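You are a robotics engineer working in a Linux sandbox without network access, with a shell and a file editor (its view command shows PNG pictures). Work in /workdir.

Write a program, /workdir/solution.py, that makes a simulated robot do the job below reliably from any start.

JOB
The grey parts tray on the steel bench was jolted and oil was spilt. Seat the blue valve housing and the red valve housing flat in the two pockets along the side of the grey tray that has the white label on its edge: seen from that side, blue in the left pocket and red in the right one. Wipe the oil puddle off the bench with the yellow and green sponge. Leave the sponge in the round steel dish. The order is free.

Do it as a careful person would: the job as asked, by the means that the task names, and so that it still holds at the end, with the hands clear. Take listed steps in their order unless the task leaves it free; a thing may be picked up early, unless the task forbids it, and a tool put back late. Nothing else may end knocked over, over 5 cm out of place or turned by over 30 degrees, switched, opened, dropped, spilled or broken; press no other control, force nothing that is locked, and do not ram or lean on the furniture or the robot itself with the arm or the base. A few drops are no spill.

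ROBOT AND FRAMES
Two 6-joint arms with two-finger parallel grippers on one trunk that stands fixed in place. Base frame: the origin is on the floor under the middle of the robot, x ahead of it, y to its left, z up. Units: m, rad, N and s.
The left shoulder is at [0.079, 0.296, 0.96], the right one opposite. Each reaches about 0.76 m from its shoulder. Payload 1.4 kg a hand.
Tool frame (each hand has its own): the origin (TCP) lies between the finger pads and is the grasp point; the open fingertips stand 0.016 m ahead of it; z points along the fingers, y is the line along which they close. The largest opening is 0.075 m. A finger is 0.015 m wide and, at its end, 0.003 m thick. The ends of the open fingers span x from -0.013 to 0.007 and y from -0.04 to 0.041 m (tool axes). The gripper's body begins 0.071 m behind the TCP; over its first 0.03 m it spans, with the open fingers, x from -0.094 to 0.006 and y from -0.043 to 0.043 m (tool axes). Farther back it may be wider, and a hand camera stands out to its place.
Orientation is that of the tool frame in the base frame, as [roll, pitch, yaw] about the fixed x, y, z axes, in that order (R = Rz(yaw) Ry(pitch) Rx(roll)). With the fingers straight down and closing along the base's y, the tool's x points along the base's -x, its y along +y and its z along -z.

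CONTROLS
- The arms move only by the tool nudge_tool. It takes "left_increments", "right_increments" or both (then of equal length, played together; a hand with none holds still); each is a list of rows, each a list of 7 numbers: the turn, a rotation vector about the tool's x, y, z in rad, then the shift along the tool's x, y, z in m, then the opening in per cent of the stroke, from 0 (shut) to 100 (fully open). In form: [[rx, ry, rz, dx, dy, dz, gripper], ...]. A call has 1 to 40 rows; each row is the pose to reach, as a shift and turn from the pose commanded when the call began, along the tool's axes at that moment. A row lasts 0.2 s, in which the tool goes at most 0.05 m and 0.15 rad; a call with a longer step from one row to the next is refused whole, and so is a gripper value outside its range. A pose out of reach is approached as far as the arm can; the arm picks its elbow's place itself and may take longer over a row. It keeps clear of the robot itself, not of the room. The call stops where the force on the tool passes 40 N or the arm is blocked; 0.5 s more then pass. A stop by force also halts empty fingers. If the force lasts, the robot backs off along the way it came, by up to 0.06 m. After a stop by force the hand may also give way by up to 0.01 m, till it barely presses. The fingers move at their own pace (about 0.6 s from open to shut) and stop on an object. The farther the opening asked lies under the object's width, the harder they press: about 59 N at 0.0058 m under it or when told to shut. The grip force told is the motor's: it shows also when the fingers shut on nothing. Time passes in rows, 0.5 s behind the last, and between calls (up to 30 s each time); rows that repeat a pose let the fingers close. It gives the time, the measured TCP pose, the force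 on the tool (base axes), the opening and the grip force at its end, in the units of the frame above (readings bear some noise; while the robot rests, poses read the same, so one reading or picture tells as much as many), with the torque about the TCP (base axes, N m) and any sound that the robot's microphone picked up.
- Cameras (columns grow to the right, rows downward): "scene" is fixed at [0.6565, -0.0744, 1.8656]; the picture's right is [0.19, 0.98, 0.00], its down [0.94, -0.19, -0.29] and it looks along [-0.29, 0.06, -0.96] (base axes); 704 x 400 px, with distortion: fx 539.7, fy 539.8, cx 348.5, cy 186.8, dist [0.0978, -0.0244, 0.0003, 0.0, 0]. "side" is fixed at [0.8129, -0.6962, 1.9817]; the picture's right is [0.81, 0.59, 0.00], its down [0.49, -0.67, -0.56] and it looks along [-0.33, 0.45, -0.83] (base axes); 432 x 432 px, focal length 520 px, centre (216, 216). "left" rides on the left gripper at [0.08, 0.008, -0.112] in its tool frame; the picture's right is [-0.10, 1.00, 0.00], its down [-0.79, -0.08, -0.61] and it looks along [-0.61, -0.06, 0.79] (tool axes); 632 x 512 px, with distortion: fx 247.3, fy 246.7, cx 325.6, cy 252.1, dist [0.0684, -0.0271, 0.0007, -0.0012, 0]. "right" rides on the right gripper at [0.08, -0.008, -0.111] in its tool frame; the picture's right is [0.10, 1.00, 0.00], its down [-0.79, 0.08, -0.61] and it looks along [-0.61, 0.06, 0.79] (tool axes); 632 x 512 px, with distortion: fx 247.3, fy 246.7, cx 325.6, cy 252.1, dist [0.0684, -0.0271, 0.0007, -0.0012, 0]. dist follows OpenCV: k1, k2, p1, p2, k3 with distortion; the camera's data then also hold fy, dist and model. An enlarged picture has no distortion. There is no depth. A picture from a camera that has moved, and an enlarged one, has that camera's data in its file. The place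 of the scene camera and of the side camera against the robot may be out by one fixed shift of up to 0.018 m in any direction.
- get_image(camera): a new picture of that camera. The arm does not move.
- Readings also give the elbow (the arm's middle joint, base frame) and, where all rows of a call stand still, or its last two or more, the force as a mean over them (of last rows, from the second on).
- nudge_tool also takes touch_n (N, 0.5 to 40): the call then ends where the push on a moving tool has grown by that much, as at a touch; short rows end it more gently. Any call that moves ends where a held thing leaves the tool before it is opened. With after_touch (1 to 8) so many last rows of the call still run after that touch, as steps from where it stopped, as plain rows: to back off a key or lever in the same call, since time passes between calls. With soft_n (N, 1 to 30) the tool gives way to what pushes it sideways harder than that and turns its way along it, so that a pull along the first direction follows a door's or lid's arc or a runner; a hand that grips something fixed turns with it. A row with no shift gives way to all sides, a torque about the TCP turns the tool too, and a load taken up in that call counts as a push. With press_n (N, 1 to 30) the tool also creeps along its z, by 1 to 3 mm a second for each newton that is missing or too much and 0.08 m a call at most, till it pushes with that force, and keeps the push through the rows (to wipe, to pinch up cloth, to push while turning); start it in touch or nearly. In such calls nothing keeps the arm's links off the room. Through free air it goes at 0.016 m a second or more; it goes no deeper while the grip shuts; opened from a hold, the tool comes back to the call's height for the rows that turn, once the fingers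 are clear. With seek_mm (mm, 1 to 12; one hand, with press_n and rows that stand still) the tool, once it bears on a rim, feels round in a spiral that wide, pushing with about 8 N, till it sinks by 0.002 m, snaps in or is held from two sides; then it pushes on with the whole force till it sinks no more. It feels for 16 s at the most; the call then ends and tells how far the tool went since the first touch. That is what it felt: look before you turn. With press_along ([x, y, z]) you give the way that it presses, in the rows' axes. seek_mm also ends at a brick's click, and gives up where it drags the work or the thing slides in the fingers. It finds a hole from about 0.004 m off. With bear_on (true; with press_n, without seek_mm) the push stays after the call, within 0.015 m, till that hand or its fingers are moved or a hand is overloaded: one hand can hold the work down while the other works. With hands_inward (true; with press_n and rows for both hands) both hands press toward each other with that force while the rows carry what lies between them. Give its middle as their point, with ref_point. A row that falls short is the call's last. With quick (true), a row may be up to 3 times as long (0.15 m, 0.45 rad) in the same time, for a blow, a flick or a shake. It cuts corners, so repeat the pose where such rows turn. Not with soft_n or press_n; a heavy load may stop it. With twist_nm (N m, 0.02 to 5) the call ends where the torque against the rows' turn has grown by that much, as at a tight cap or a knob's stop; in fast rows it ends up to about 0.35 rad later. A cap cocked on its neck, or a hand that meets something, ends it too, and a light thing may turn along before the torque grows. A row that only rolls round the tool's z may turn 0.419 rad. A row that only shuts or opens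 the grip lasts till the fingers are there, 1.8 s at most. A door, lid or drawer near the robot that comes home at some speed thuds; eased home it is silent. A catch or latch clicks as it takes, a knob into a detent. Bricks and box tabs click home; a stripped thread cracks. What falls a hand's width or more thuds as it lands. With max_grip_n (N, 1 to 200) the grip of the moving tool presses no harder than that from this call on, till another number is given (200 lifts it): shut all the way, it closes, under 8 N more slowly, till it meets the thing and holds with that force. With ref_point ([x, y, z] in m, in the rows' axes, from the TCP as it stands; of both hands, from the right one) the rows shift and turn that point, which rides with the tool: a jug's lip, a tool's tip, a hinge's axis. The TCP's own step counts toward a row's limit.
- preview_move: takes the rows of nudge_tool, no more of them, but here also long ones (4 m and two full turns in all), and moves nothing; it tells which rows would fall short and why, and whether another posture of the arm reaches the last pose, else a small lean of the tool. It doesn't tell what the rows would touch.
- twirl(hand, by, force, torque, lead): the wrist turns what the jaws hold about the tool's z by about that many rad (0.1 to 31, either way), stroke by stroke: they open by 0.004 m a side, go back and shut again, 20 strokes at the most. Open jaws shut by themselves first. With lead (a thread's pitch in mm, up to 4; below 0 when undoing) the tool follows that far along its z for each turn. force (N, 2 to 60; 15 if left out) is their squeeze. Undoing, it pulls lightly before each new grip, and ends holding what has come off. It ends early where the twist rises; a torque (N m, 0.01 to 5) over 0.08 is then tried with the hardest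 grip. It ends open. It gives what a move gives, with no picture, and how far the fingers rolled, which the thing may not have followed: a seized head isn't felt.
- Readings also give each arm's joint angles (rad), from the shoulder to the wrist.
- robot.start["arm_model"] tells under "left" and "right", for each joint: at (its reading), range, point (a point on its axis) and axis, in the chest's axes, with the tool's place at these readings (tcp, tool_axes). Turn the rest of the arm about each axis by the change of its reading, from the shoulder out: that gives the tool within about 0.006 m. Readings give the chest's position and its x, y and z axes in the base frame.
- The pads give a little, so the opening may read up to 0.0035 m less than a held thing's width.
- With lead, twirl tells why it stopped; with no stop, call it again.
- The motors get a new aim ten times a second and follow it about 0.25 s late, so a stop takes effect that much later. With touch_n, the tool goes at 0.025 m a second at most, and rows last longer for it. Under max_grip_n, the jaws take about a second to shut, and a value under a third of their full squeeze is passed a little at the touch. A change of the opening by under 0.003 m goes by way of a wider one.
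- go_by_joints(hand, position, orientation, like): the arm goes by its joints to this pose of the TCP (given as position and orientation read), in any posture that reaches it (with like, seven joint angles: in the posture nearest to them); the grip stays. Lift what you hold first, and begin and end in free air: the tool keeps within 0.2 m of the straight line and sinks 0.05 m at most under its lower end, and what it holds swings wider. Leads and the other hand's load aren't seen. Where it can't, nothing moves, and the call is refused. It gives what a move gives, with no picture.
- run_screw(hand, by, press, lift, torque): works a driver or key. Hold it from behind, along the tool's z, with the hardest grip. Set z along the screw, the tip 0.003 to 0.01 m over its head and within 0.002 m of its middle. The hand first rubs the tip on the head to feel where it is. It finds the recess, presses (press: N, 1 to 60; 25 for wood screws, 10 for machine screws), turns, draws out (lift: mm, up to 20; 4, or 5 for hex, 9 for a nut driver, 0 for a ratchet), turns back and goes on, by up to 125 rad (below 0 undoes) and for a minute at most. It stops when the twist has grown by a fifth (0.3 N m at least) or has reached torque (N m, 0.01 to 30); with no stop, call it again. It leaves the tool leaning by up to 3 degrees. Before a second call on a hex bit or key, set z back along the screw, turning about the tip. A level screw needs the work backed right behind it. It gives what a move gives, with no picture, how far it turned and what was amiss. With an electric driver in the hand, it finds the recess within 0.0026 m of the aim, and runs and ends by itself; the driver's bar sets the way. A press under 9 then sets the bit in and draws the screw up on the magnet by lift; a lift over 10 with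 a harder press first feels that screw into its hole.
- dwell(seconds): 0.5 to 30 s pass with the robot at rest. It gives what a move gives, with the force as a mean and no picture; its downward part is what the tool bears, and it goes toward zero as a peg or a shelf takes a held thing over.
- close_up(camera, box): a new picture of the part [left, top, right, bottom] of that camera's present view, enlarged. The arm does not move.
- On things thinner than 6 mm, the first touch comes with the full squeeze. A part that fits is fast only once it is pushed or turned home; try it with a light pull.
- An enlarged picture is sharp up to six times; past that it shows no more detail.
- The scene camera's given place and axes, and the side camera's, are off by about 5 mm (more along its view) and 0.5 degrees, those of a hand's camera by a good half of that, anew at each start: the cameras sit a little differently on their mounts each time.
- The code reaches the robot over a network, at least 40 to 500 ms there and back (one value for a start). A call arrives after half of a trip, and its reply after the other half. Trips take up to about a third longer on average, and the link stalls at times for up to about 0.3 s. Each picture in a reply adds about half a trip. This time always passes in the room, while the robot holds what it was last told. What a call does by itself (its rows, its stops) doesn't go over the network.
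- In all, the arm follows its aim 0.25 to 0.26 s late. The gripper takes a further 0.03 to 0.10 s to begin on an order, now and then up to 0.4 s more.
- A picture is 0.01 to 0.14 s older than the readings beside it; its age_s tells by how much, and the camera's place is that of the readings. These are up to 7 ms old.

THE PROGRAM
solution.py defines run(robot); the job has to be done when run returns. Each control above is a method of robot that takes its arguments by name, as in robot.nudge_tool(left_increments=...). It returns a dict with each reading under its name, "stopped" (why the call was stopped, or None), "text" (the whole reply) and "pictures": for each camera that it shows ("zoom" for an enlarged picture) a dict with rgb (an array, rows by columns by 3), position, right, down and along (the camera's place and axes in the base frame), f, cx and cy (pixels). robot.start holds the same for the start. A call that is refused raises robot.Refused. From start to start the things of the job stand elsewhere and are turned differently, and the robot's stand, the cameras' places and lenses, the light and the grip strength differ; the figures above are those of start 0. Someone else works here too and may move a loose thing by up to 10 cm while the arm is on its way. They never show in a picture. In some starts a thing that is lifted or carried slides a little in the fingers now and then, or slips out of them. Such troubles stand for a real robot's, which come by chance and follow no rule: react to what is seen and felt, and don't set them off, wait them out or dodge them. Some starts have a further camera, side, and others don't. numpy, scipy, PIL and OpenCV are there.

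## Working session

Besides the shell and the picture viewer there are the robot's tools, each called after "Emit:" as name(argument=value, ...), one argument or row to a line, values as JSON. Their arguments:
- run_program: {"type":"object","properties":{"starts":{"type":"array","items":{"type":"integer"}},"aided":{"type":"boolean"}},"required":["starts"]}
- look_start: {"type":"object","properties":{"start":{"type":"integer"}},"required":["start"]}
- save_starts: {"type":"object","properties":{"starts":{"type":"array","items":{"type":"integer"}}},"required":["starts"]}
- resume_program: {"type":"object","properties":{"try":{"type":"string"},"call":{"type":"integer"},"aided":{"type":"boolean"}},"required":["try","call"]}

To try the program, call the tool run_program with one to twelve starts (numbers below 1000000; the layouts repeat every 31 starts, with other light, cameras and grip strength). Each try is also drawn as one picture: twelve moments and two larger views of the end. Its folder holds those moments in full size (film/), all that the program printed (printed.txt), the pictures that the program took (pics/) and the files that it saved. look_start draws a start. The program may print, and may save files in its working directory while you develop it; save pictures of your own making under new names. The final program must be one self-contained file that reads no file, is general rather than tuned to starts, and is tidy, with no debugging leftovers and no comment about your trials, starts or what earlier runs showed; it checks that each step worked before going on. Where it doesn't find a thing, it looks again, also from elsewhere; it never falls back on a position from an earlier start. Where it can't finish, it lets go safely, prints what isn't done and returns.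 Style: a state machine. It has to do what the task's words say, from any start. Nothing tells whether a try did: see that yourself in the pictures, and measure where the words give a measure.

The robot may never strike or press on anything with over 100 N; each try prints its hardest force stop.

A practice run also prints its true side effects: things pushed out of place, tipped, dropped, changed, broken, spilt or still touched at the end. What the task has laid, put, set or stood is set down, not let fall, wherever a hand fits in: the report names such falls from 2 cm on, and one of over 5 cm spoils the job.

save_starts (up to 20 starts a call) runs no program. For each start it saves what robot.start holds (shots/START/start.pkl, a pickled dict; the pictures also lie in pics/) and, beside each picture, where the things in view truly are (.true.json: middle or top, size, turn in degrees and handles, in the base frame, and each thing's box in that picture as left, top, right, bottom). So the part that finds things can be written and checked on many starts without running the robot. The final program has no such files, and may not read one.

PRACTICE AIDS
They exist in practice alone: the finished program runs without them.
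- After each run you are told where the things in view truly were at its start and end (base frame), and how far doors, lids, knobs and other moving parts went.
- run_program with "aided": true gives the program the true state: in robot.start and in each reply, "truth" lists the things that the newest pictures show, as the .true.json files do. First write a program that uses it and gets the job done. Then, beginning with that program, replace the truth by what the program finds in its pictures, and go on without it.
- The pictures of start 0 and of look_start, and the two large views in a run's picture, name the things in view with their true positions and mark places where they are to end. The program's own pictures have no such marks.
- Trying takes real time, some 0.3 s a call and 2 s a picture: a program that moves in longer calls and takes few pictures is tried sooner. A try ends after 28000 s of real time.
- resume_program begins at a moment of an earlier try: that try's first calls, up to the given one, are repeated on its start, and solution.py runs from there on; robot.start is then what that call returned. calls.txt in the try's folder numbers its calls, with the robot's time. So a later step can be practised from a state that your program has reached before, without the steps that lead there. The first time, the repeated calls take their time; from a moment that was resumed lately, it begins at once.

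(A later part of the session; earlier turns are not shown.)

View /workdir/view/a.png

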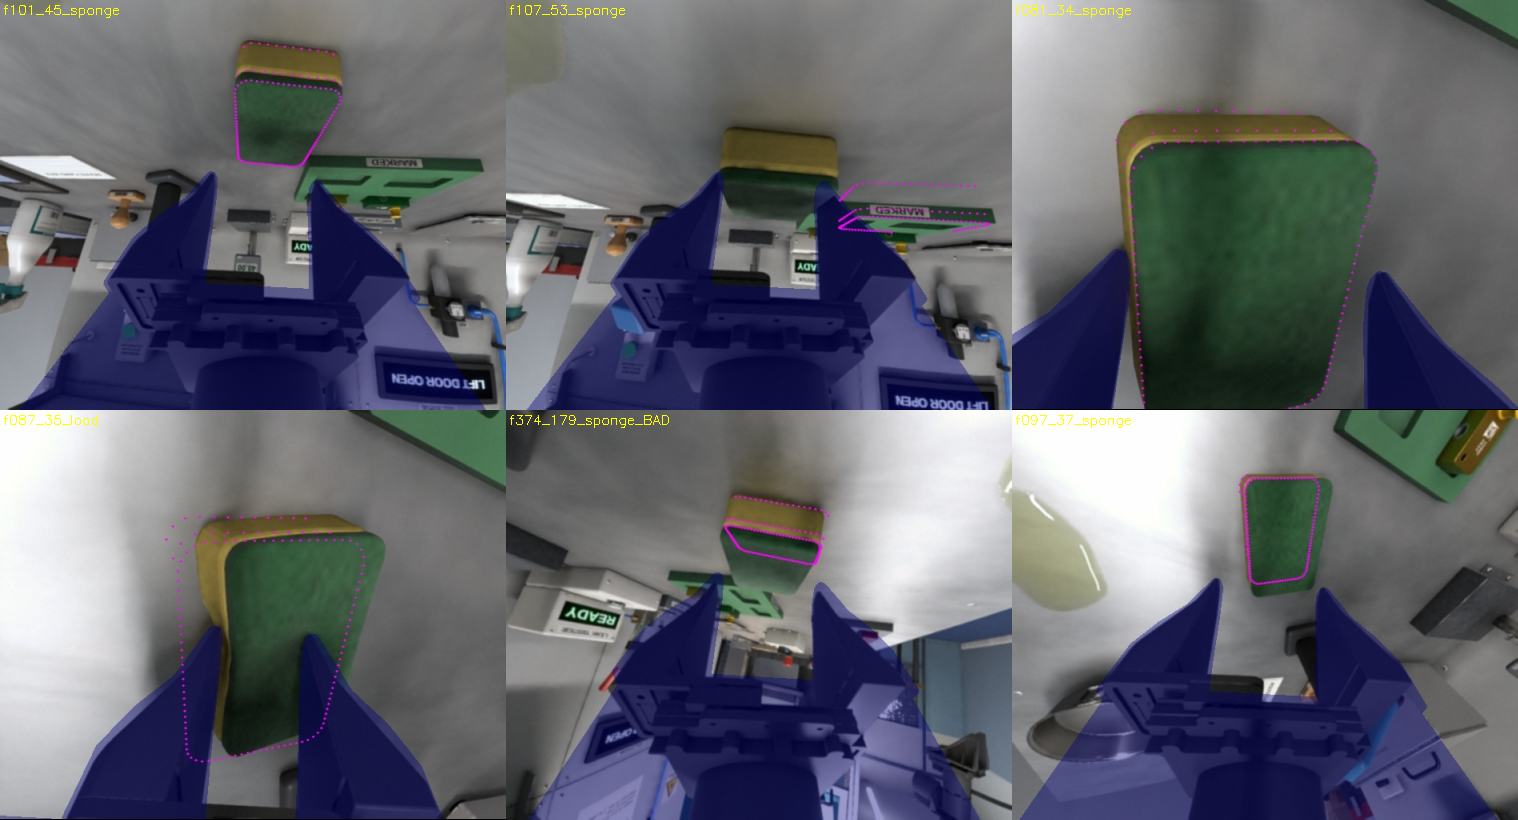

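```bash
cd /workdir && wc -l src/*.py dev/hooks.py && cat src/a_vision.py
```

```text
  519 src/a_vision.py
  219 src/b_arms.py
  101 src/c_map.py
  604 src/d_job.py
  118 dev/hooks.py
 1561 total
"""Seat two valve housings in the grey tray, wipe up the oil and leave the sponge in the dish.

The fixed camera maps the bench. Each grasp and each set-down is then steered by the
camera of the hand that does it, by fitting the outline of the thing to the picture.
Poses are 4 x 4 matrices in the frame of that map; lengths are in m, angles in rad.
"""
from collections import Counter
from contextlib import suppress
from copy import copy
from dataclasses import dataclass, field, replace
from enum import Enum, auto
from functools import lru_cache
from itertools import product
from typing import Callable

import cv2
import numpy as np
from numpy.linalg import inv, norm
from scipy.spatial.transform import Rotation

BENCH = 0.8
UP = np.array([0.0, 0.0, 1.0])
FINGERS_DOWN = np.diag([-1.0, 1.0, -1.0])
FULL_OPENING = 0.075
WORK_AREA = np.array([[0.24, -0.62], [0.76, 0.56]])


# ---------------------------------------------------------------- geometry

def rotation(vector):
    return cv2.Rodrigues(np.asarray(vector, float))[0]


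def rotation_vector(matrix):
    return Rotation.from_matrix(matrix).as_rotvec()


def frame(position=(0, 0, 0), axes=np.eye(3)):
    pose = np.eye(4)
    pose[:3, :3], pose[:3, 3] = axes, position
    return pose


def level(x, y, z, yaw):
    return frame((x, y, z), rotation(yaw * UP))


def apply(pose, points):
    return np.asarray(points) @ pose[:3, :3].T + pose[:3, 3]


def shifted(pose, shift):
    return frame(shift) @ pose


def raised(pose, height):
    return shifted(pose, height * UP)


def perturbed(pose, change, pivot):
    """The pose turned by change[:3] about the pivot and shifted by change[3:]."""
    axes = rotation(change[:3])
    return frame(pivot - axes @ pivot + change[3:], axes) @ pose


def yaw_of(pose):
    return np.arctan2(pose[1, 0], pose[0, 0])


def tilt_of(pose):
    return np.arccos(np.clip(pose[2, 2], -1, 1))


def wrapped(angle, period=2 * np.pi):
    return (angle + period / 2) % period - period / 2


def distance(a, b):
    return norm(a[:3, 3] - b[:3, 3])


def sideways(a, b):
    return norm(a[:2, 3] - b[:2, 3])


def miss(a, b):
    """The distance between two poses, with their difference in height counted by half."""
    return np.hypot(sideways(a, b), (a[2, 3] - b[2, 3]) / 2)


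def angle_between(a, b):
    return norm(rotation_vector(a[:3, :3] @ b[:3, :3].T))


def tool_pose(position, yaw, lean=(0, 0, 0)):
    """Fingers down, then leaned by a rotation vector, then turned about the vertical."""
    return frame(position, rotation(yaw * UP) @ rotation(lean) @ FINGERS_DOWN)


def tool_path(start, goal, stride):
    """Poses along the straight line; the yaw never goes round the back, where the wrist cannot."""
    ends = []
    for pose in (start, goal):
        yaw = np.arctan2(-pose[0, 1], pose[1, 1])
        ends.append(np.r_[pose[:3, 3], yaw, rotation_vector(rotation(-yaw * UP) @ pose[:3, :3] @ FINGERS_DOWN)])
    count = int(max(distance(start, goal) / stride, norm(ends[1][3:] - ends[0][3:]) / 0.1)) + 1
    return [tool_pose(row[:3], row[3], row[4:]) for row in np.linspace(*ends, count + 1)]


def lattice(*axes):
    return np.array(list(product(*axes)), float)


def outline(length, width, radius, centre=(0, 0, 0), spacing=0.003):
    """Evenly spaced points on a level rounded rectangle, and their outward normals."""
    angles = (np.arange(64) + 0.5) * np.pi / 32
    rays = np.c_[np.cos(angles), np.sin(angles)]
    loop = np.sign(rays) * [length / 2 - radius, width / 2 - radius] + radius * rays
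    loop = np.r_[loop, loop[:1]]
    sides = np.diff(loop, axis=0)
    lengths = norm(sides, axis=1)
    run = np.r_[0, np.cumsum(lengths)]
    count = max(8, int(run[-1] / spacing))
    places = (np.arange(count) + 0.5) * run[-1] / count
    side = np.searchsorted(run, places) - 1
    along = sides[side] / lengths[side, None]
    points = loop[side] + along * (places - run[side])[:, None]
    return np.c_[points, np.zeros(count)] + centre, np.c_[along[:, 1], -along[:, 0], np.zeros(count)]


# ---------------------------------------------------------------- what the things look like

def ramp(value, low, high):
    return np.clip((value - low) / (high - low), 0, 1)


def red(r, g, b):
    return ramp((r - np.maximum(g, b)) / (r + 15), 0.15, 0.35) * ramp((b - g) / (r + 15), -0.25, -0.15)


def blue(r, g, b):
    return ramp((b - r) / (b + 15), 0.08, 0.2) * ramp((b - g) / (b + 15), -0.03, 0.03)


def green(r, g, b):
    return ramp((g - np.maximum(r, b)) / (g + 15), 0.08, 0.2)


def teal(r, g, b):
    return ramp((np.minimum(g, b) - r) / (g + 15), 0.2, 0.35) * ramp(abs(b - g) / (g + 15), 0.3, 0.2)


def grey(r, g, b):
    top = np.maximum(np.maximum(r, g), b)
    return ramp((top - np.minimum(np.minimum(r, g), b)) / (top + 15), 0.3, 0.15)


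def oily(r, g, b):
    return ramp((np.minimum(r, g) - b) / (g + 15), 0.03, 0.09) * ramp(abs(r - g) / (g + 15), 0.14, 0.08)


def edge_ring(length, width, radius, centre, wall, face, spacing=0.003):
    """Edge rows [point, tangent, two normals]: an edge shows when a normal faces the camera.

    wall is 1 where the wall along the edge looks outward and -1 inward; face is 1 where the
    level face along it looks up and -1 down; with 0 that side does not count.
    """
    points, normals = outline(length, width, radius, centre, spacing)
    return np.stack([points, np.cross(UP, normals), wall * normals, face * UP + 0 * normals], axis=1)


def box_edges(size, radius, spacing=0.003):
    return [edge_ring(*size[:2], radius, (0, 0, z), 1, face, spacing) for z, face in ((size[2], 1), (0, -1))]


@dataclass(eq=False)
class Shape:
    """A thing as the cameras see it, in a frame at the middle of its underside."""
    name: str
    size: tuple
    radius: float
    edges: np.ndarray
    tint: Callable
    yaws: np.ndarray
    stands_out: bool = True
    inside: np.ndarray = field(init=False)
    outside: np.ndarray = field(init=False)

    def __post_init__(self):
        length, width, height = self.size
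        self.inside = lattice(np.linspace(-0.33, 0.33, 5) * length, np.linspace(-0.33, 0.33, 4) * width, [height])
        self.outside = outline(length + 0.03, width + 0.03, 0.015, (0, 0, height), 0.015)[0]

    @property
    def top(self):
        return self.size[2] * UP

    def corners(self, margin=0.0):
        length, width, height = self.size
        return lattice([-length / 2 - margin, length / 2 + margin], [-width / 2 - margin, width / 2 + margin], [0, height])

    def visible_edges(self, pose, eye):
        edges = self.edges @ pose[:3, :3].T
        points = edges[:, 0] + pose[:3, 3]
        sight = eye - points
        sight /= norm(sight, axis=1)[:, None]
        shown = np.einsum('nkc,nc->nk', edges[:, 2:], sight).max(axis=1) > 0.15
        return points[shown], edges[shown, 1]


def make_housing(name, tint):
    size, radius = (0.060, 0.028, 0.022), 0.0035
    port = edge_ring(0.0124, 0.0124, 0.0062, (0.0133, 0.002, size[2]), 0, 1, 0.002)
    edges = np.concatenate([*box_edges(size, radius, 0.002), port])
    return Shape(name, size, radius, edges, tint, np.radians(np.arange(0, 360, 10)))


def make_tray():
    """Its label is on the -x side; seen from there, +y is on the left."""
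    size, radius = (0.144, 0.190, 0.016), 0.003
    rings = box_edges(size, radius, 0.004)
    for y in (-POCKET_Y, POCKET_Y):
        rings.append(edge_ring(0.034, 0.066, 0.005, (-POCKET_X, y, size[2]), 0, 1))
        rings.append(edge_ring(0.034, 0.066, 0.005, (-POCKET_X, y, POCKET_FLOOR), -1, 0))
    return Shape('grey tray', size, radius, np.concatenate(rings), grey, np.radians(np.arange(-90, 90, 3)), False)


def make_sponge():
    size, radius = (0.095, 0.065, 0.032), 0.010
    top = edge_ring(0.094, 0.064, radius, (0, 0, 0.0305), 0, 1)
    seam = edge_ring(0.095, 0.065, radius, (0, 0, 0.024), 1, 0, 0.005)
    foot = edge_ring(0.093, 0.063, radius, (0, 0, 0.002), 1, 0, 0.005)
    return Shape('sponge', size, radius, np.r_[top, seam, foot], green, np.radians(np.arange(0, 180, 7.5)))


def make_dish():
    rim = edge_ring(0.149, 0.149, 0.0745, (0, 0, 0.042), 0, 1)
    floor = edge_ring(0.126, 0.126, 0.063, (0, 0, DISH_FLOOR), -1, 0, 0.006)
    return Shape('steel dish', (0.150, 0.150, 0.042), 0.075, np.r_[rim, floor], grey, np.zeros(1), False)


def make_open_fingers():
    """The outline of both fingers as the hand's camera sees it, in the tool's frame."""
    z = np.arange(-0.030, 0.0125, 0.0015)
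    far, near, thickness = (np.interp(z, FINGER[:, 0], FINGER[:, k]) for k in (1, 2, 3))
    inner = np.c_[far, np.full_like(z, FULL_OPENING / 2), z]
    outer = np.c_[near, FULL_OPENING / 2 + thickness, z]
    tip = np.linspace((0.007, FULL_OPENING / 2 + 0.0005, 0.0125), (0.007, FULL_OPENING / 2 + 0.002, 0.0125), 4)
    edges = []
    for line, side in product((inner, outer, tip), (-1, 1)):
        points = line * [1, side, 1]
        tangents = np.gradient(points, axis=0)
        facing = np.broadcast_to([0.6, 0, -0.8], points.shape)
        edges.append(np.stack([points, tangents / norm(tangents, axis=1)[:, None], facing, facing], axis=1))
    return Shape('fingers', (0.02, FULL_OPENING, 0.016), 0, np.concatenate(edges), grey, np.zeros(1), False)


# Cross-sections of a finger in the tool's frame: z, least x, greatest x, thickness behind the pad.
FINGER = np.array([[-0.071, -0.0600, 0.007, 0.0230], [-0.050, -0.0550, 0.007, 0.0230],
                   [-0.035, -0.0435, 0.007, 0.0180], [-0.026, -0.0360, 0.007, 0.0132],
                   [-0.020, -0.0310, 0.007, 0.0100], [-0.012, -0.0240, 0.007, 0.0078],
                   [-0.003, -0.0186, 0.007, 0.0054], [0.0095, -0.0110, 0.007, 0.0030],
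                   [0.0125, -0.0075, 0.007, 0.0024], [0.0160, -0.0010, 0.002, 0.0020]])
POCKET_X, POCKET_Y, POCKET_FLOOR = 0.036, 0.047, 0.008
DISH_FLOOR = 0.014
BLUE = make_housing('blue housing', blue)
RED = make_housing('red housing', red)
TRAY = make_tray()
SPONGE = make_sponge()
DISH = make_dish()
OPEN_FINGERS = make_open_fingers()
THINGS = (TRAY, DISH, SPONGE, BLUE, RED)
BASES = {BLUE: TRAY, RED: TRAY, SPONGE: DISH}


# ---------------------------------------------------------------- pictures

class Picture:
    """A camera's picture with its place; `hidden` marks the pixels that are not to be used."""

    def __init__(self, data):
        self.pose = frame(data['position'], Rotation.from_matrix(np.c_[data['right'], data['down'], data['along']]).as_matrix())
        self.focal = np.array([data['f'], data.get('fy', data['f'])])
        self.centre = np.array([data['cx'], data['cy']])
        self.dist = np.asarray(data.get('dist', np.zeros(5)), float)
        rgb = data['rgb'].astype(np.float32)
        self.hidden = np.zeros(rgb.shape[:2], np.uint8)
        some = rgb[::4, ::4].reshape(-1, 3)
        plain = some[(some.min(axis=1) > 0.55 * some.max(axis=1)) & (some.min(axis=1) > 50) & (some.max(axis=1) < 250)]
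        cast = np.median(plain / plain.mean(axis=1)[:, None], axis=0) if len(plain) else 1.0
        clipped = ramp(rgb.min(axis=2, keepdims=True), 235, 250)
        self.rgb = cv2.GaussianBlur((rgb / (cast + clipped * (1 - cast))).astype(np.float32), (0, 0), 0.7)

    @property
    def eye(self):
        return self.pose[:3, 3]

    def pixels(self, points):
        local = (np.asarray(points) - self.eye) @ self.pose[:3, :3]
        ray = np.clip(local[..., :2] / np.maximum(local[..., 2:], 1e-3), -1.8, 1.8)
        k1, k2, p1, p2, k3 = self.dist
        x, y = ray[..., 0], ray[..., 1]
        r2 = np.minimum(x * x + y * y, 3.0)
        gain = 1 + r2 * (k1 + r2 * (k2 + r2 * k3))
        bent = np.stack([x * gain + 2 * p1 * x * y + p2 * (r2 + 2 * x * x),
                         y * gain + 2 * p2 * x * y + p1 * (r2 + 2 * y * y)], axis=-1)
        return bent * self.focal + self.centre

    def sample(self, pixels):
        """The colours at a 2-D array of pixels, and whether each is in plain view."""
        pixels = pixels.astype(np.float32)
        colours = cv2.remap(self.rgb, pixels, None, cv2.INTER_LINEAR, borderMode=cv2.BORDER_REPLICATE)
        hidden = cv2.remap(self.hidden, pixels, None, cv2.INTER_NEAREST, borderValue=1)
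        return colours, hidden == 0

    def share(self, tint, points):
        """How much of the visible points has the tint."""
        colours, seen = self.sample(self.pixels(points)[None])
        return float(tint(*colours[seen].T).mean()) if seen.any() else 0.0

    def box_around(self, points):
        """The part of the picture that shows the points, for a close-up."""
        pixels, size = self.pixels(points), np.array(self.hidden.shape[::-1])
        low = np.clip(pixels.min(axis=0), 0, size - 60)
        return [int(value) for value in (*low, *np.clip(pixels.max(axis=0), low + 60, size))]

    def without(self, *solids):
        """The same picture with these solids, each given by its corners, masked as well."""
        picture = copy(self)
        picture.hidden = self.hidden.copy()
        for corners in solids:
            picture.hide(corners)
        return picture

    def hide(self, points, margin=2):
        hull = cv2.convexHull(np.round(self.pixels(points)).astype(np.int32))
        cv2.fillConvexPoly(self.hidden, hull, 1)
        cv2.polylines(self.hidden, [hull], True, 1, 2 * margin + 1)

    def top_view(self, low, high, height, step):
        """The plane at this height seen from straight above: colours, visibility and places."""
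        xs, ys = np.meshgrid(np.arange(low[0], high[0], step), np.arange(low[1], high[1], step), indexing='ij')
        places = np.stack([xs, ys, np.full_like(xs, height)], axis=-1)
        return *self.sample(self.pixels(places)), places

    def onto_plane(self, points, height):
        rays = points - self.eye
        return self.eye + rays * (height - self.eye[2]) / np.minimum(rays[..., 2:], -1e-3)


# ---------------------------------------------------------------- fitting shapes to pictures

@dataclass
class Fit:
    pose: np.ndarray
    support: float
    colour: float
    seen: float

    @property
    def score(self):
        return self.support + 0.5 * self.colour

    @property
    def good(self):
        return self.support > 0.55 and self.colour > 0.35


def edge_maps(view, seen, directions=8):
    """For each direction of an edge's normal, how strong an edge lies near each cell."""
    shade = cv2.GaussianBlur(np.log(view + 25), (0, 0), 0.8)
    along_x, along_y = np.gradient(shade, axis=(0, 1))
    usable = cv2.erode(seen.astype(np.uint8), np.ones((5, 5))) > 0
    maps = []
    for angle in np.arange(directions) * np.pi / directions:
        across = norm(along_x * np.cos(angle) + along_y * np.sin(angle), axis=2)
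        aslant = norm(along_y * np.cos(angle) - along_x * np.sin(angle), axis=2)
        strength = np.maximum(across - aslant, 0)
        maps.append(cv2.GaussianBlur(np.where(usable, strength / (strength + 0.05), 0.12).astype(np.float32), (0, 0), 1.0))
    return maps


def search(picture, shape, guesses, low, high, step, keep):
    """Slide each guessed pose over the area from low to high; return the best few matches."""
    height = apply(guesses[0], shape.corners())[:, 2].max()
    pad = int((0.8 * max(shape.size) + 0.03) / step)
    view, seen, places = picture.top_view(low - pad * step, high + pad * step, height, step)
    maps = edge_maps(view, seen)
    tint = np.where(seen, shape.tint(*view.transpose(2, 0, 1)), 0.3 if shape.stands_out else 1).astype(np.float32)
    rows, columns = seen.shape[0] - 2 * pad, seen.shape[1] - 2 * pad

    def mean_over(layers, points, middle):
        cells = np.clip(np.round((points - middle)[:, :2] / step).astype(int) + pad, 0, 2 * pad)
        total = np.zeros((rows, columns), np.float32)
        for layer, (i, j) in zip(layers, cells):
            total += layer[i:i + rows, j:j + columns]
        return total / len(cells)

    matches = []
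    for guess in guesses:
        points, tangents = shape.visible_edges(guess, picture.eye)
        on_top = np.flatnonzero(apply(inv(guess), points)[:, 2] > shape.size[2] - 0.002)
        on_top = on_top[::1 + len(on_top) // 150]
        if not len(on_top):
            continue
        points, tangents = points[on_top], tangents[on_top]
        middle = picture.onto_plane(apply(guess, shape.top), height)
        normals = np.round(np.arctan2(tangents[:, 0], -tangents[:, 1]) * len(maps) / np.pi).astype(int) % len(maps)
        score = mean_over([maps[k] for k in normals], picture.onto_plane(points, height), middle)
        for spots, weight in ((shape.inside, 0.5), (shape.outside, -0.4 * shape.stands_out)):
            if weight:
                score += weight * mean_over([tint] * len(spots), picture.onto_plane(apply(guess, spots), height), middle)
        i, j = np.unravel_index(score.argmax(), score.shape)
        depth = (picture.eye[2] - apply(guess, shape.top)[2]) / (picture.eye[2] - height)
        matches.append((score[i, j], shifted(guess, (places[i + pad, j + pad] - middle) * depth)))
    matches.sort(key=lambda match: -match[0])
    return [pose for _, pose in matches[:keep]]


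def nearest_edges(picture, points, tangents, span):
    """Look across each edge point for an edge in the picture, about span pixels each way.

    Returns the pixels, their normals, how far along the normal the edge lies, its strength
    (0 to 1) and whether the point is in plain view.
    """
    pixels = picture.pixels(points)
    along = picture.pixels(points + 1e-4 * tangents) - pixels
    along /= norm(along, axis=1)[:, None] + 1e-12
    normals = along[:, ::-1] * [1, -1]
    offsets = np.arange(-np.ceil(2 * span) - 2, np.ceil(2 * span) + 2.1, 0.5)
    line = pixels[:, None] + offsets[None, :, None] * normals[:, None]
    strips = [picture.sample(line + k * along[:, None]) for k in (-1.5, 0, 1.5)]
    profile, seen = sum(strip[0] for strip in strips) / 3, strips[1][1]
    slope = norm(profile[:, 2:] - profile[:, :-2], axis=2)
    before, here, after = slope[:, :-2], slope[:, 1:-1], slope[:, 2:]
    contrast = here / (norm(profile[:, 2:-2], axis=2) + 40)
    strength = contrast ** 2 / (contrast ** 2 + 0.02 ** 2) * ((here >= before) & (here > after) & seen[:, :-4] & seen[:, 4:])
    places = offsets[2:-2] + 0.25 * np.clip((after - before) / (2 * here - before - after + 1e-6), -1, 1)
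    best = (strength * contrast ** 0.3 * np.exp(-0.5 * (places / span) ** 2)).argmax(axis=1)
    each, middle = np.arange(len(points)), len(offsets) // 2
    return pixels, normals, places[each, best], strength[each, best], seen[:, middle - 3:middle + 4].all(axis=1)


def refine(picture, shape, start, prior, spread, pivot, slack=0.003):
    """Pull the shape's edges onto those of the picture, from a start up to slack metres off.

    spread holds the standard deviations of the turn (about the pivot) and shift from the prior.
    """
    step = start @ inv(prior)
    change = np.r_[rotation_vector(step[:3, :3]), apply(step, pivot) - pivot]
    scale = picture.focal[0] / norm(start[:3, 3] - picture.eye)
    finest = max(1.0, 0.0005 * scale)
    for span in np.r_[np.geomspace(max(slack * scale, 1.5), finest, 7), finest, finest]:
        pose = perturbed(prior, change, pivot)
        points, tangents = shape.visible_edges(pose, picture.eye)
        if len(points) < 10:
            return Fit(pose, 0, 0, 0)
        pixels, normals, gaps, strength, seen = nearest_edges(picture, points, tangents, span)
        local = apply(inv(pose), points)
        slopes = np.stack([((picture.pixels(apply(perturbed(prior, change + 1e-5 * unit, pivot), local)) - pixels) * normals).sum(axis=1)
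                           for unit in np.eye(6)], axis=1) / 1e-5
        update = np.zeros(6)
        for _ in range(3):
            weights = seen * strength / (1 + ((gaps - slopes @ update) / (0.6 * span)) ** 2) ** 2 / span ** 2
            update = np.linalg.solve(slopes.T @ (weights[:, None] * slopes) + np.diag(spread ** -2.0),
                                     slopes.T @ (weights * gaps) - change / spread ** 2)
        change = change + update
    pose = perturbed(prior, change, pivot)
    support = (seen * strength * np.exp(-0.5 * (gaps / finest) ** 2)).sum() / max(seen.sum(), 20)
    colour = picture.share(shape.tint, apply(pose, shape.inside))
    if shape.stands_out:
        colour -= picture.share(shape.tint, apply(pose, shape.outside))
    return Fit(pose, support, colour, seen.mean())


def match(picture, shape, guesses, low, high, spread, step=0.002):
    """The few best fits of the shape within the area, best first."""
    fits = [refine(picture, shape, pose, pose, spread, apply(pose, shape.top), 2.5 * step)
            for pose in search(picture, shape, guesses, low, high, step, 3 + len(guesses) // 20)]
    return sorted(fits, key=lambda fit: -fit.score)


def patches(mask, places, least_area):
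    """The connected patches of a top view's mask, each as an array of places, largest first."""
    cell = norm(places[0, 1] - places[0, 0]) ** 2
    count, labels, stats, _ = cv2.connectedComponentsWithStats(mask.astype(np.uint8))
    large = [k for k in range(1, count) if stats[k, cv2.CC_STAT_AREA] * cell >= least_area]
    return sorted((places[labels == k] for k in large), key=len, reverse=True)


def oil_patches(picture, low, high, least_area):
    view, seen, places = picture.top_view(low, high, BENCH, 0.002)
    if not seen.any():
        return []
    view = cv2.GaussianBlur(view, (0, 0), 0.8)
    bright = view[..., 1] > 0.5 * np.median(view[seen][:, 1])
    return patches(seen & bright & (oily(*view.transpose(2, 0, 1)) > 0.5), places, least_area)


def find_puddle(picture, low, high):
    """The largest oil-coloured patch that has bare steel all round it."""
    for patch in oil_patches(picture, low, high, 0.002):
        middle = patch.mean(axis=0)
        hull = cv2.convexHull(patch[:, :2].astype(np.float32))[:, 0]
        around = np.c_[hull, np.full(len(hull), BENCH)]
        around += 0.01 * (around - middle) / norm(around - middle, axis=1)[:, None]
        if np.ptp(hull, axis=0).max() < 0.2 and picture.share(grey, around) - picture.share(oily, around) > 0.7:
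            return patch
    return None


def shows_label(picture, tray):
    """Whether the middle of the tray's -x wall is much whiter than the rest of that wall."""
    def brightness(ys):
        points = apply(tray, lattice([-TRAY.size[0] / 2], ys, np.linspace(0.004, 0.012, 5)))
        return picture.sample(picture.pixels(points)[None])[0].min(axis=2)

    beside = np.linspace(0.045, 0.08, 8)
    return np.percentile(brightness(np.linspace(-0.022, 0.022, 30)), 70) > 1.4 * np.median(brightness(np.r_[beside, -beside]))
```

```bash
cd /workdir && cat src/b_arms.py src/c_map.py
```

```text
# ---------------------------------------------------------------- arms and hands

class Setback(Exception):
    """A step did not work, so the job has to be looked over again."""


class Arm:
    """Kinematics of the six joints that move."""
    JOINTS = [0, 1, 3, 4, 5, 6]
    KEEP_OFF_LIMITS = np.array([0.05, 0.05, 0.43, 0.04, 0.05, 0.05])
    LEVER = 0.05

    def __init__(self, start, side):
        model = start['arm_model'][side]
        chest = frame(start['chest position'], np.transpose(start['chest axes']))
        self.home = np.array(model['at'])[self.JOINTS]
        self.limits = np.array(model['range'])[self.JOINTS].T
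        self.low, self.high = self.limits + [self.KEEP_OFF_LIMITS, -self.KEEP_OFF_LIMITS]
        self.points = apply(chest, np.array(model['point'])[self.JOINTS])
        axes = np.array(model['axis'])[self.JOINTS] @ chest[:3, :3].T
        self.axes = axes / norm(axes, axis=1)[:, None]
        self.tool = chest @ frame(model['tcp'], Rotation.from_matrix(np.transpose(model['tool_axes'])).as_matrix())

    def forward(self, angles):
        """The tool's pose, and each joint's point and axis."""
        turn, shift, points, axes = np.eye(3), np.zeros(3), [], []
        for point, axis, change in zip(self.points, self.axes, angles - self.home):
            points.append(turn @ point + shift)
            axes.append(turn @ axis)
            turn = turn @ rotation(axis * change)
            shift = points[-1] - turn @ point
        return frame(shift, turn) @ self.tool, np.array(points), np.array(axes)

    def inverse(self, pose, seed, limits=None):
        """The joint angles that come nearest to the pose; its position counts most."""
        low, high = (self.low, self.high) if limits is None else limits
        angles = np.clip(seed, low, high)
        for _ in range(25):
            reached, points, axes = self.forward(angles)
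            error = np.r_[pose[:3, 3] - reached[:3, 3], self.LEVER * rotation_vector(pose[:3, :3] @ reached[:3, :3].T)]
            slopes = np.r_[np.cross(axes, reached[:3, 3] - points).T, self.LEVER * axes.T]
            for _ in range(2):
                step = np.linalg.solve(slopes.T @ slopes + 1e-5 * np.eye(6), slopes.T @ error)
                slopes[:, ((angles <= low) & (step < 0)) | ((angles >= high) & (step > 0))] = 0
            if abs(step).max() < 1e-4:
                break
            angles = np.clip(angles + step * min(1, 0.4 / abs(step).max()), low, high)
        return angles

    def margin(self, pose):
        """How far the joints stay from their limits at the pose; negative if it is out of reach."""
        angles = self.inverse(pose, self.home)
        reached = self.forward(angles)[0]
        if distance(pose, reached) > 0.001 or angle_between(pose, reached) > 0.01:
            return -1.0
        return np.minimum(angles - self.low, self.high - angles).min()


def finger_points(opening, side):
    """Corners of a finger's cross-sections, from its root to its tip, in the tool's frame."""
    return np.array([[(x, side * (opening / 2 + y), z) for x in (far, (far + near) / 2, near) for y in (0, thickness)]
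                     for z, far, near, thickness in FINGER])


def hand_points(opening):
    """Points on the fingers, the gripper's body, the camera and the wrist, in the tool's frame."""
    fingers = np.r_[finger_points(opening, -1), finger_points(opening, 1)].reshape(-1, 3)
    body = lattice(np.linspace(-0.094, 0.01, 4), (-0.05, 0, 0.05), (-0.071, -0.11))
    camera = lattice((0.06, 0.105), (-0.03, 0.03), (-0.095, -0.135))
    wrist = lattice((-0.085, -0.005), (-0.04, 0.04), (-0.15, -0.2))
    return np.r_[fingers, body, camera, wrist]


class Camera:
    def __init__(self, robot, name):
        self.robot, self.name = robot, name
        self.lens = Picture(robot.start['pictures'][name])

    def picture(self, around=None):
        """A new picture: the whole view, or a close-up of the given points."""
        if around is None:
            return Picture(self.robot.get_image(camera=self.name)['pictures'][self.name])
        return Picture(self.robot.close_up(camera=self.name, box=self.lens.box_around(around))['pictures']['zoom'])


class Hand:
    """One arm with its gripper and camera.

    The motors' readings are off by a turn about the tool's point and a shift. `correct` learns
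    both from what the camera sees; `pose` and all goals are in the frame of the map.
    """
    FRICTION_LAG = np.array([3.5, 12.5, 6.5, 3.5, 5.5, 4.5]) / 1000
    FULL_LAG_FROM = np.array([5, 3, 4, 10, 4, 3]) / 1000
    ROWS_A_CALL = 18

    def __init__(self, robot, side):
        self.robot, self.side = robot, side
        self.arm, self.camera = Arm(robot.start, side), Camera(robot, side)
        self.turn_error, self.shift_error, self.doubt = np.eye(3), np.zeros(3), 0.04
        self.load, self.in_hand = None, None
        self.wanted_opening = FULL_OPENING
        self.read(robot.start)
        self.lead = np.zeros(6)
        lens = self.camera.lens
        self.mount = inv(self.reading) @ lens.pose
        fingers = refine(lens, OPEN_FINGERS, self.reading, self.reading, np.repeat([0.003, 0.004], 3), lens.eye, 0.005)
        self.mount_error = inv(fingers.pose) @ self.reading if fingers.support > 0.7 else np.eye(4)
        self.sign = 1 if side == 'left' else -1
        self.parking = tool_pose((0.22, 0.48 * self.sign, 1.0), 0.8 * self.sign)

    def read(self, reply):
        def value(name):
            return reply[f'{self.side}_{name}']

        self.reading = frame(value('position'), Rotation.from_euler('xyz', value('orientation')).as_matrix())
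        self.angles = self.arm.inverse(self.reading, np.array(value('joint angles'))[Arm.JOINTS], self.arm.limits)
        self.opening, self.squeeze = value('opening'), value('grasp_force')

    @property
    def pose(self):
        return frame(self.reading[:3, 3] + self.shift_error, self.turn_error @ self.reading[:3, :3])

    @property
    def load_pose(self):
        return self.pose @ self.in_hand

    def as_read(self, pose):
        return frame(pose[:3, 3] - self.shift_error, self.turn_error.T @ pose[:3, :3])

    def correct(self, correction):
        pose = correction @ self.pose
        self.shift_error = pose[:3, 3] - self.reading[:3, 3]
        self.turn_error = Rotation.from_matrix(pose[:3, :3] @ self.reading[:3, :3].T).as_matrix()
        self.doubt = 0.018

    def margin(self, pose):
        return self.arm.margin(self.as_read(pose))

    def holding(self, pose):
        """The tool's pose that puts the load at this pose."""
        return pose @ inv(self.in_hand)

    def picture(self, around=None):
        self.camera.lens.pose = self.pose @ self.mount_error @ self.mount
        picture = self.camera.picture(around)
        picture.pose = self.pose @ self.mount_error @ inv(self.reading) @ picture.pose
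        for side in (-1, 1):
            finger = finger_points(self.opening, side)
            for part in (finger[:5], finger[4:]):
                picture.hide(apply(self.pose, part.reshape(-1, 3)))
        picture.hide(apply(self.pose, lattice((-0.094, 0.008), (-0.055, 0.055), (-0.071, -0.13))))
        return picture

    def row(self, change):
        return [float(value) for value in (*rotation_vector(change[:3, :3]), *change[:3, 3], 100 * self.wanted_opening / FULL_OPENING)]

    def send(self, rows, **options):
        """Returns whether all rows were played."""
        try:
            reply = self.robot.nudge_tool(**{f'{self.side}_increments': rows}, **options)
        except self.robot.Refused as refusal:
            raise Setback(f'a move was refused: {refusal}') from refusal
        self.read(reply)
        stop = reply['stopped']
        if stop:
            self.lead = np.zeros(6)
        if self.load is not None and (self.opening < 0.012 or self.squeeze < 2):
            name, self.load = self.load.name, None
            raise Setback(f'the {name} is not in the fingers')
        if stop and 'held thing' not in stop:
            raise Setback(f'the {self.side} hand was stopped: {stop}')
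        return not stop

    def follow(self, poses, **options):
        """Pass through poses as read, aiming each joint ahead by what its friction makes it lag."""
        angles, aim = self.angles, self.angles + self.lead
        origin = last = self.arm.forward(aim)[0]
        rows, recent = [], 0
        for pose in poses:
            step = self.arm.inverse(pose, angles) - angles
            angles, recent = angles + step, 0.7 * recent + step
            lag = self.FRICTION_LAG * np.tanh(recent / self.FULL_LAG_FROM)
            goal = self.arm.forward(angles + lag)[0]
            pieces = int(max(distance(last, goal) / 0.045, angle_between(last, goal) / 0.135)) + 1
            rows += [self.row(inv(origin) @ self.arm.forward(part)[0]) for part in np.linspace(aim, angles + lag, pieces + 1)[1:]]
            aim, last = angles + lag, goal
        played = self.send(rows, **options)
        if played:
            short = angles - self.angles
            self.lead = lag + 0.5 * short * min(1, 0.02 / (abs(short).max() + 1e-9))
        return played

    def move(self, goal, stride=0.03, within=None, **options):
        """Go straight to the goal, or as near as the arm can, and correct till within that distance."""
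        goal = self.as_read(goal)
        path = tool_path(self.reading, goal, stride)[1:]
        while len(path) > self.ROWS_A_CALL:
            self.follow(path[:self.ROWS_A_CALL], **options)
            path = tool_path(self.reading, goal, stride)[1:][-(len(path) - self.ROWS_A_CALL):]
        for _ in range(4):
            played = self.follow(path, **options)
            nearest = self.arm.forward(self.arm.inverse(goal, self.angles))[0]
            if played and (within is None or miss(self.reading, nearest) < within):
                break
            path = tool_path(self.reading, goal, stride)[1:]

    def set_opening(self, opening, **options):
        self.wanted_opening = opening
        self.send([self.row(np.eye(4))], **options)

    def grip(self, shape, in_hand, opening, force):
        self.load, self.in_hand = shape, in_hand
        self.set_opening(opening, max_grip_n=force)

    def release(self, opening):
        self.load = None
        self.set_opening(opening)


# ---------------------------------------------------------------- the map of the bench

@dataclass
class Block:
    """An upright obstacle with rounded corners that stands on the bench; hollow if it has a wall."""
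    pose: np.ndarray
    size: tuple
    radius: float = 0.0
    wall: float = np.inf

    def gaps(self, points):
        """The distance of each point from the block, negative inside it."""
        local = apply(inv(self.pose), points)
        past = abs(local[:, :2]) - np.array(self.size[:2]) / 2 + self.radius
        beside = norm(np.maximum(past, 0), axis=1) + np.minimum(past.max(axis=1), 0) - self.radius
        beside = np.maximum(beside, -beside - self.wall)
        above = local[:, 2] - self.size[2]
        return np.where((beside > 0) & (above > 0), np.hypot(beside, above), np.maximum(beside, above))


def clearance(blocks, points):
    return min([points[:, 2].min() - BENCH] + [block.gaps(points).min() for block in blocks])


class Map:
    """Where the things of the job, the oil and the other things within the hands' range are."""

    def __init__(self):
        self.things, self.others, self.oil = {}, [], None

    def __getitem__(self, shape):
        return self.things[shape]

    def __contains__(self, shape):
        return shape in self.things

    def place(self, shape, pose):
        """Note a thing's pose; what lies in it goes along."""
        for other in [other for other in self.things if self.base_of(other) is shape]:
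            self.things[other] = pose @ inv(self[shape]) @ self[other]
        self.things[shape] = pose

    def base_at(self, shape, pose):
        """The tray or the dish, if the shape at this pose would lie on it."""
        for base in (TRAY, DISH):
            if shape not in (TRAY, DISH) and base in self:
                if Block(self[base], (*base.size[:2], 1), base.radius).gaps(apply(pose, shape.corners())).min() < -0.003:
                    return base
        return None

    def base_of(self, shape):
        return self.base_at(shape, self[shape])

    def showing(self, shape, pose):
        """The shape without its lower edges where they are sunk in the tray or the dish."""
        base = self.base_at(shape, pose)
        if base and pose[2, 3] < BENCH + base.size[2]:
            return replace(shape, edges=shape.edges[shape.edges[:, 0, 2] > 0.01])
        return shape

    def pocket(self, housing):
        """The pose of the housing when it is seated."""
        return self[TRAY] @ level(-POCKET_X, POCKET_Y if housing is BLUE else -POCKET_Y, POCKET_FLOOR, np.pi / 2)

    def blanks(self):
        """The poses of the two other housings, which fill the tray's far pockets."""
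        if TRAY not in self:
            return []
        return [self[TRAY] @ level(POCKET_X, y, POCKET_FLOOR, np.pi / 2) for y in (-POCKET_Y, POCKET_Y)]

    def blocks(self, *but):
        blocks = [Block(pose, shape.size, shape.radius) for shape, pose in self.things.items() if shape not in (DISH, *but)]
        if DISH in self:
            blocks.append(Block(self[DISH], DISH.size, DISH.radius, wall=0.012))
            blocks.append(Block(self[DISH], (*DISH.size[:2], DISH_FLOOR), DISH.radius))
        return blocks + [Block(pose, BLUE.size) for pose in self.blanks()] + self.others

    def solids(self, *but):
        """The corners of the things, to mask them in pictures."""
        return [apply(pose, shape.corners(0.002)) for shape, pose in self.things.items() if shape not in but]

    def free_spots(self, shape):
        """Places amid the known things, hence on the bench, with room for the shape at any turn."""
        known = np.concatenate(self.solids())
        low, high = known.min(axis=0) + 0.04, known.max(axis=0) - 0.04
        spots = lattice(np.arange(low[0], high[0], 0.02), np.arange(low[1], high[1], 0.02), [BENCH + 0.005])
        room = np.min([block.gaps(spots) for block in self.blocks(shape)], axis=0)
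        if self.oil is not None:
            room = np.minimum(room, norm(spots[:, None] - self.oil[::5], axis=2).min(axis=1) + 0.015)
        return spots[room > norm(shape.size[:2]) / 2 + 0.02, :2]

    def note_others(self, picture):
        """Outline the green tray with its parts and the tall teal code reader."""
        self.others = []
        for tint, seen_at, height, least_area in ((green, 0.016, 0.045, 0.004), (teal, 0.155, 0.17, 0.001)):
            view, seen, places = picture.top_view(WORK_AREA[0], WORK_AREA[1] + (0.1, 0), BENCH + seen_at, 0.003)
            for patch in patches(seen & (tint(*view.transpose(2, 0, 1)) > 0.4), places, least_area):
                middle, size, degrees = cv2.minAreaRect(patch[:, :2].astype(np.float32))
                self.others.append(Block(level(*middle, BENCH, np.radians(degrees)), (*size, height)))
```

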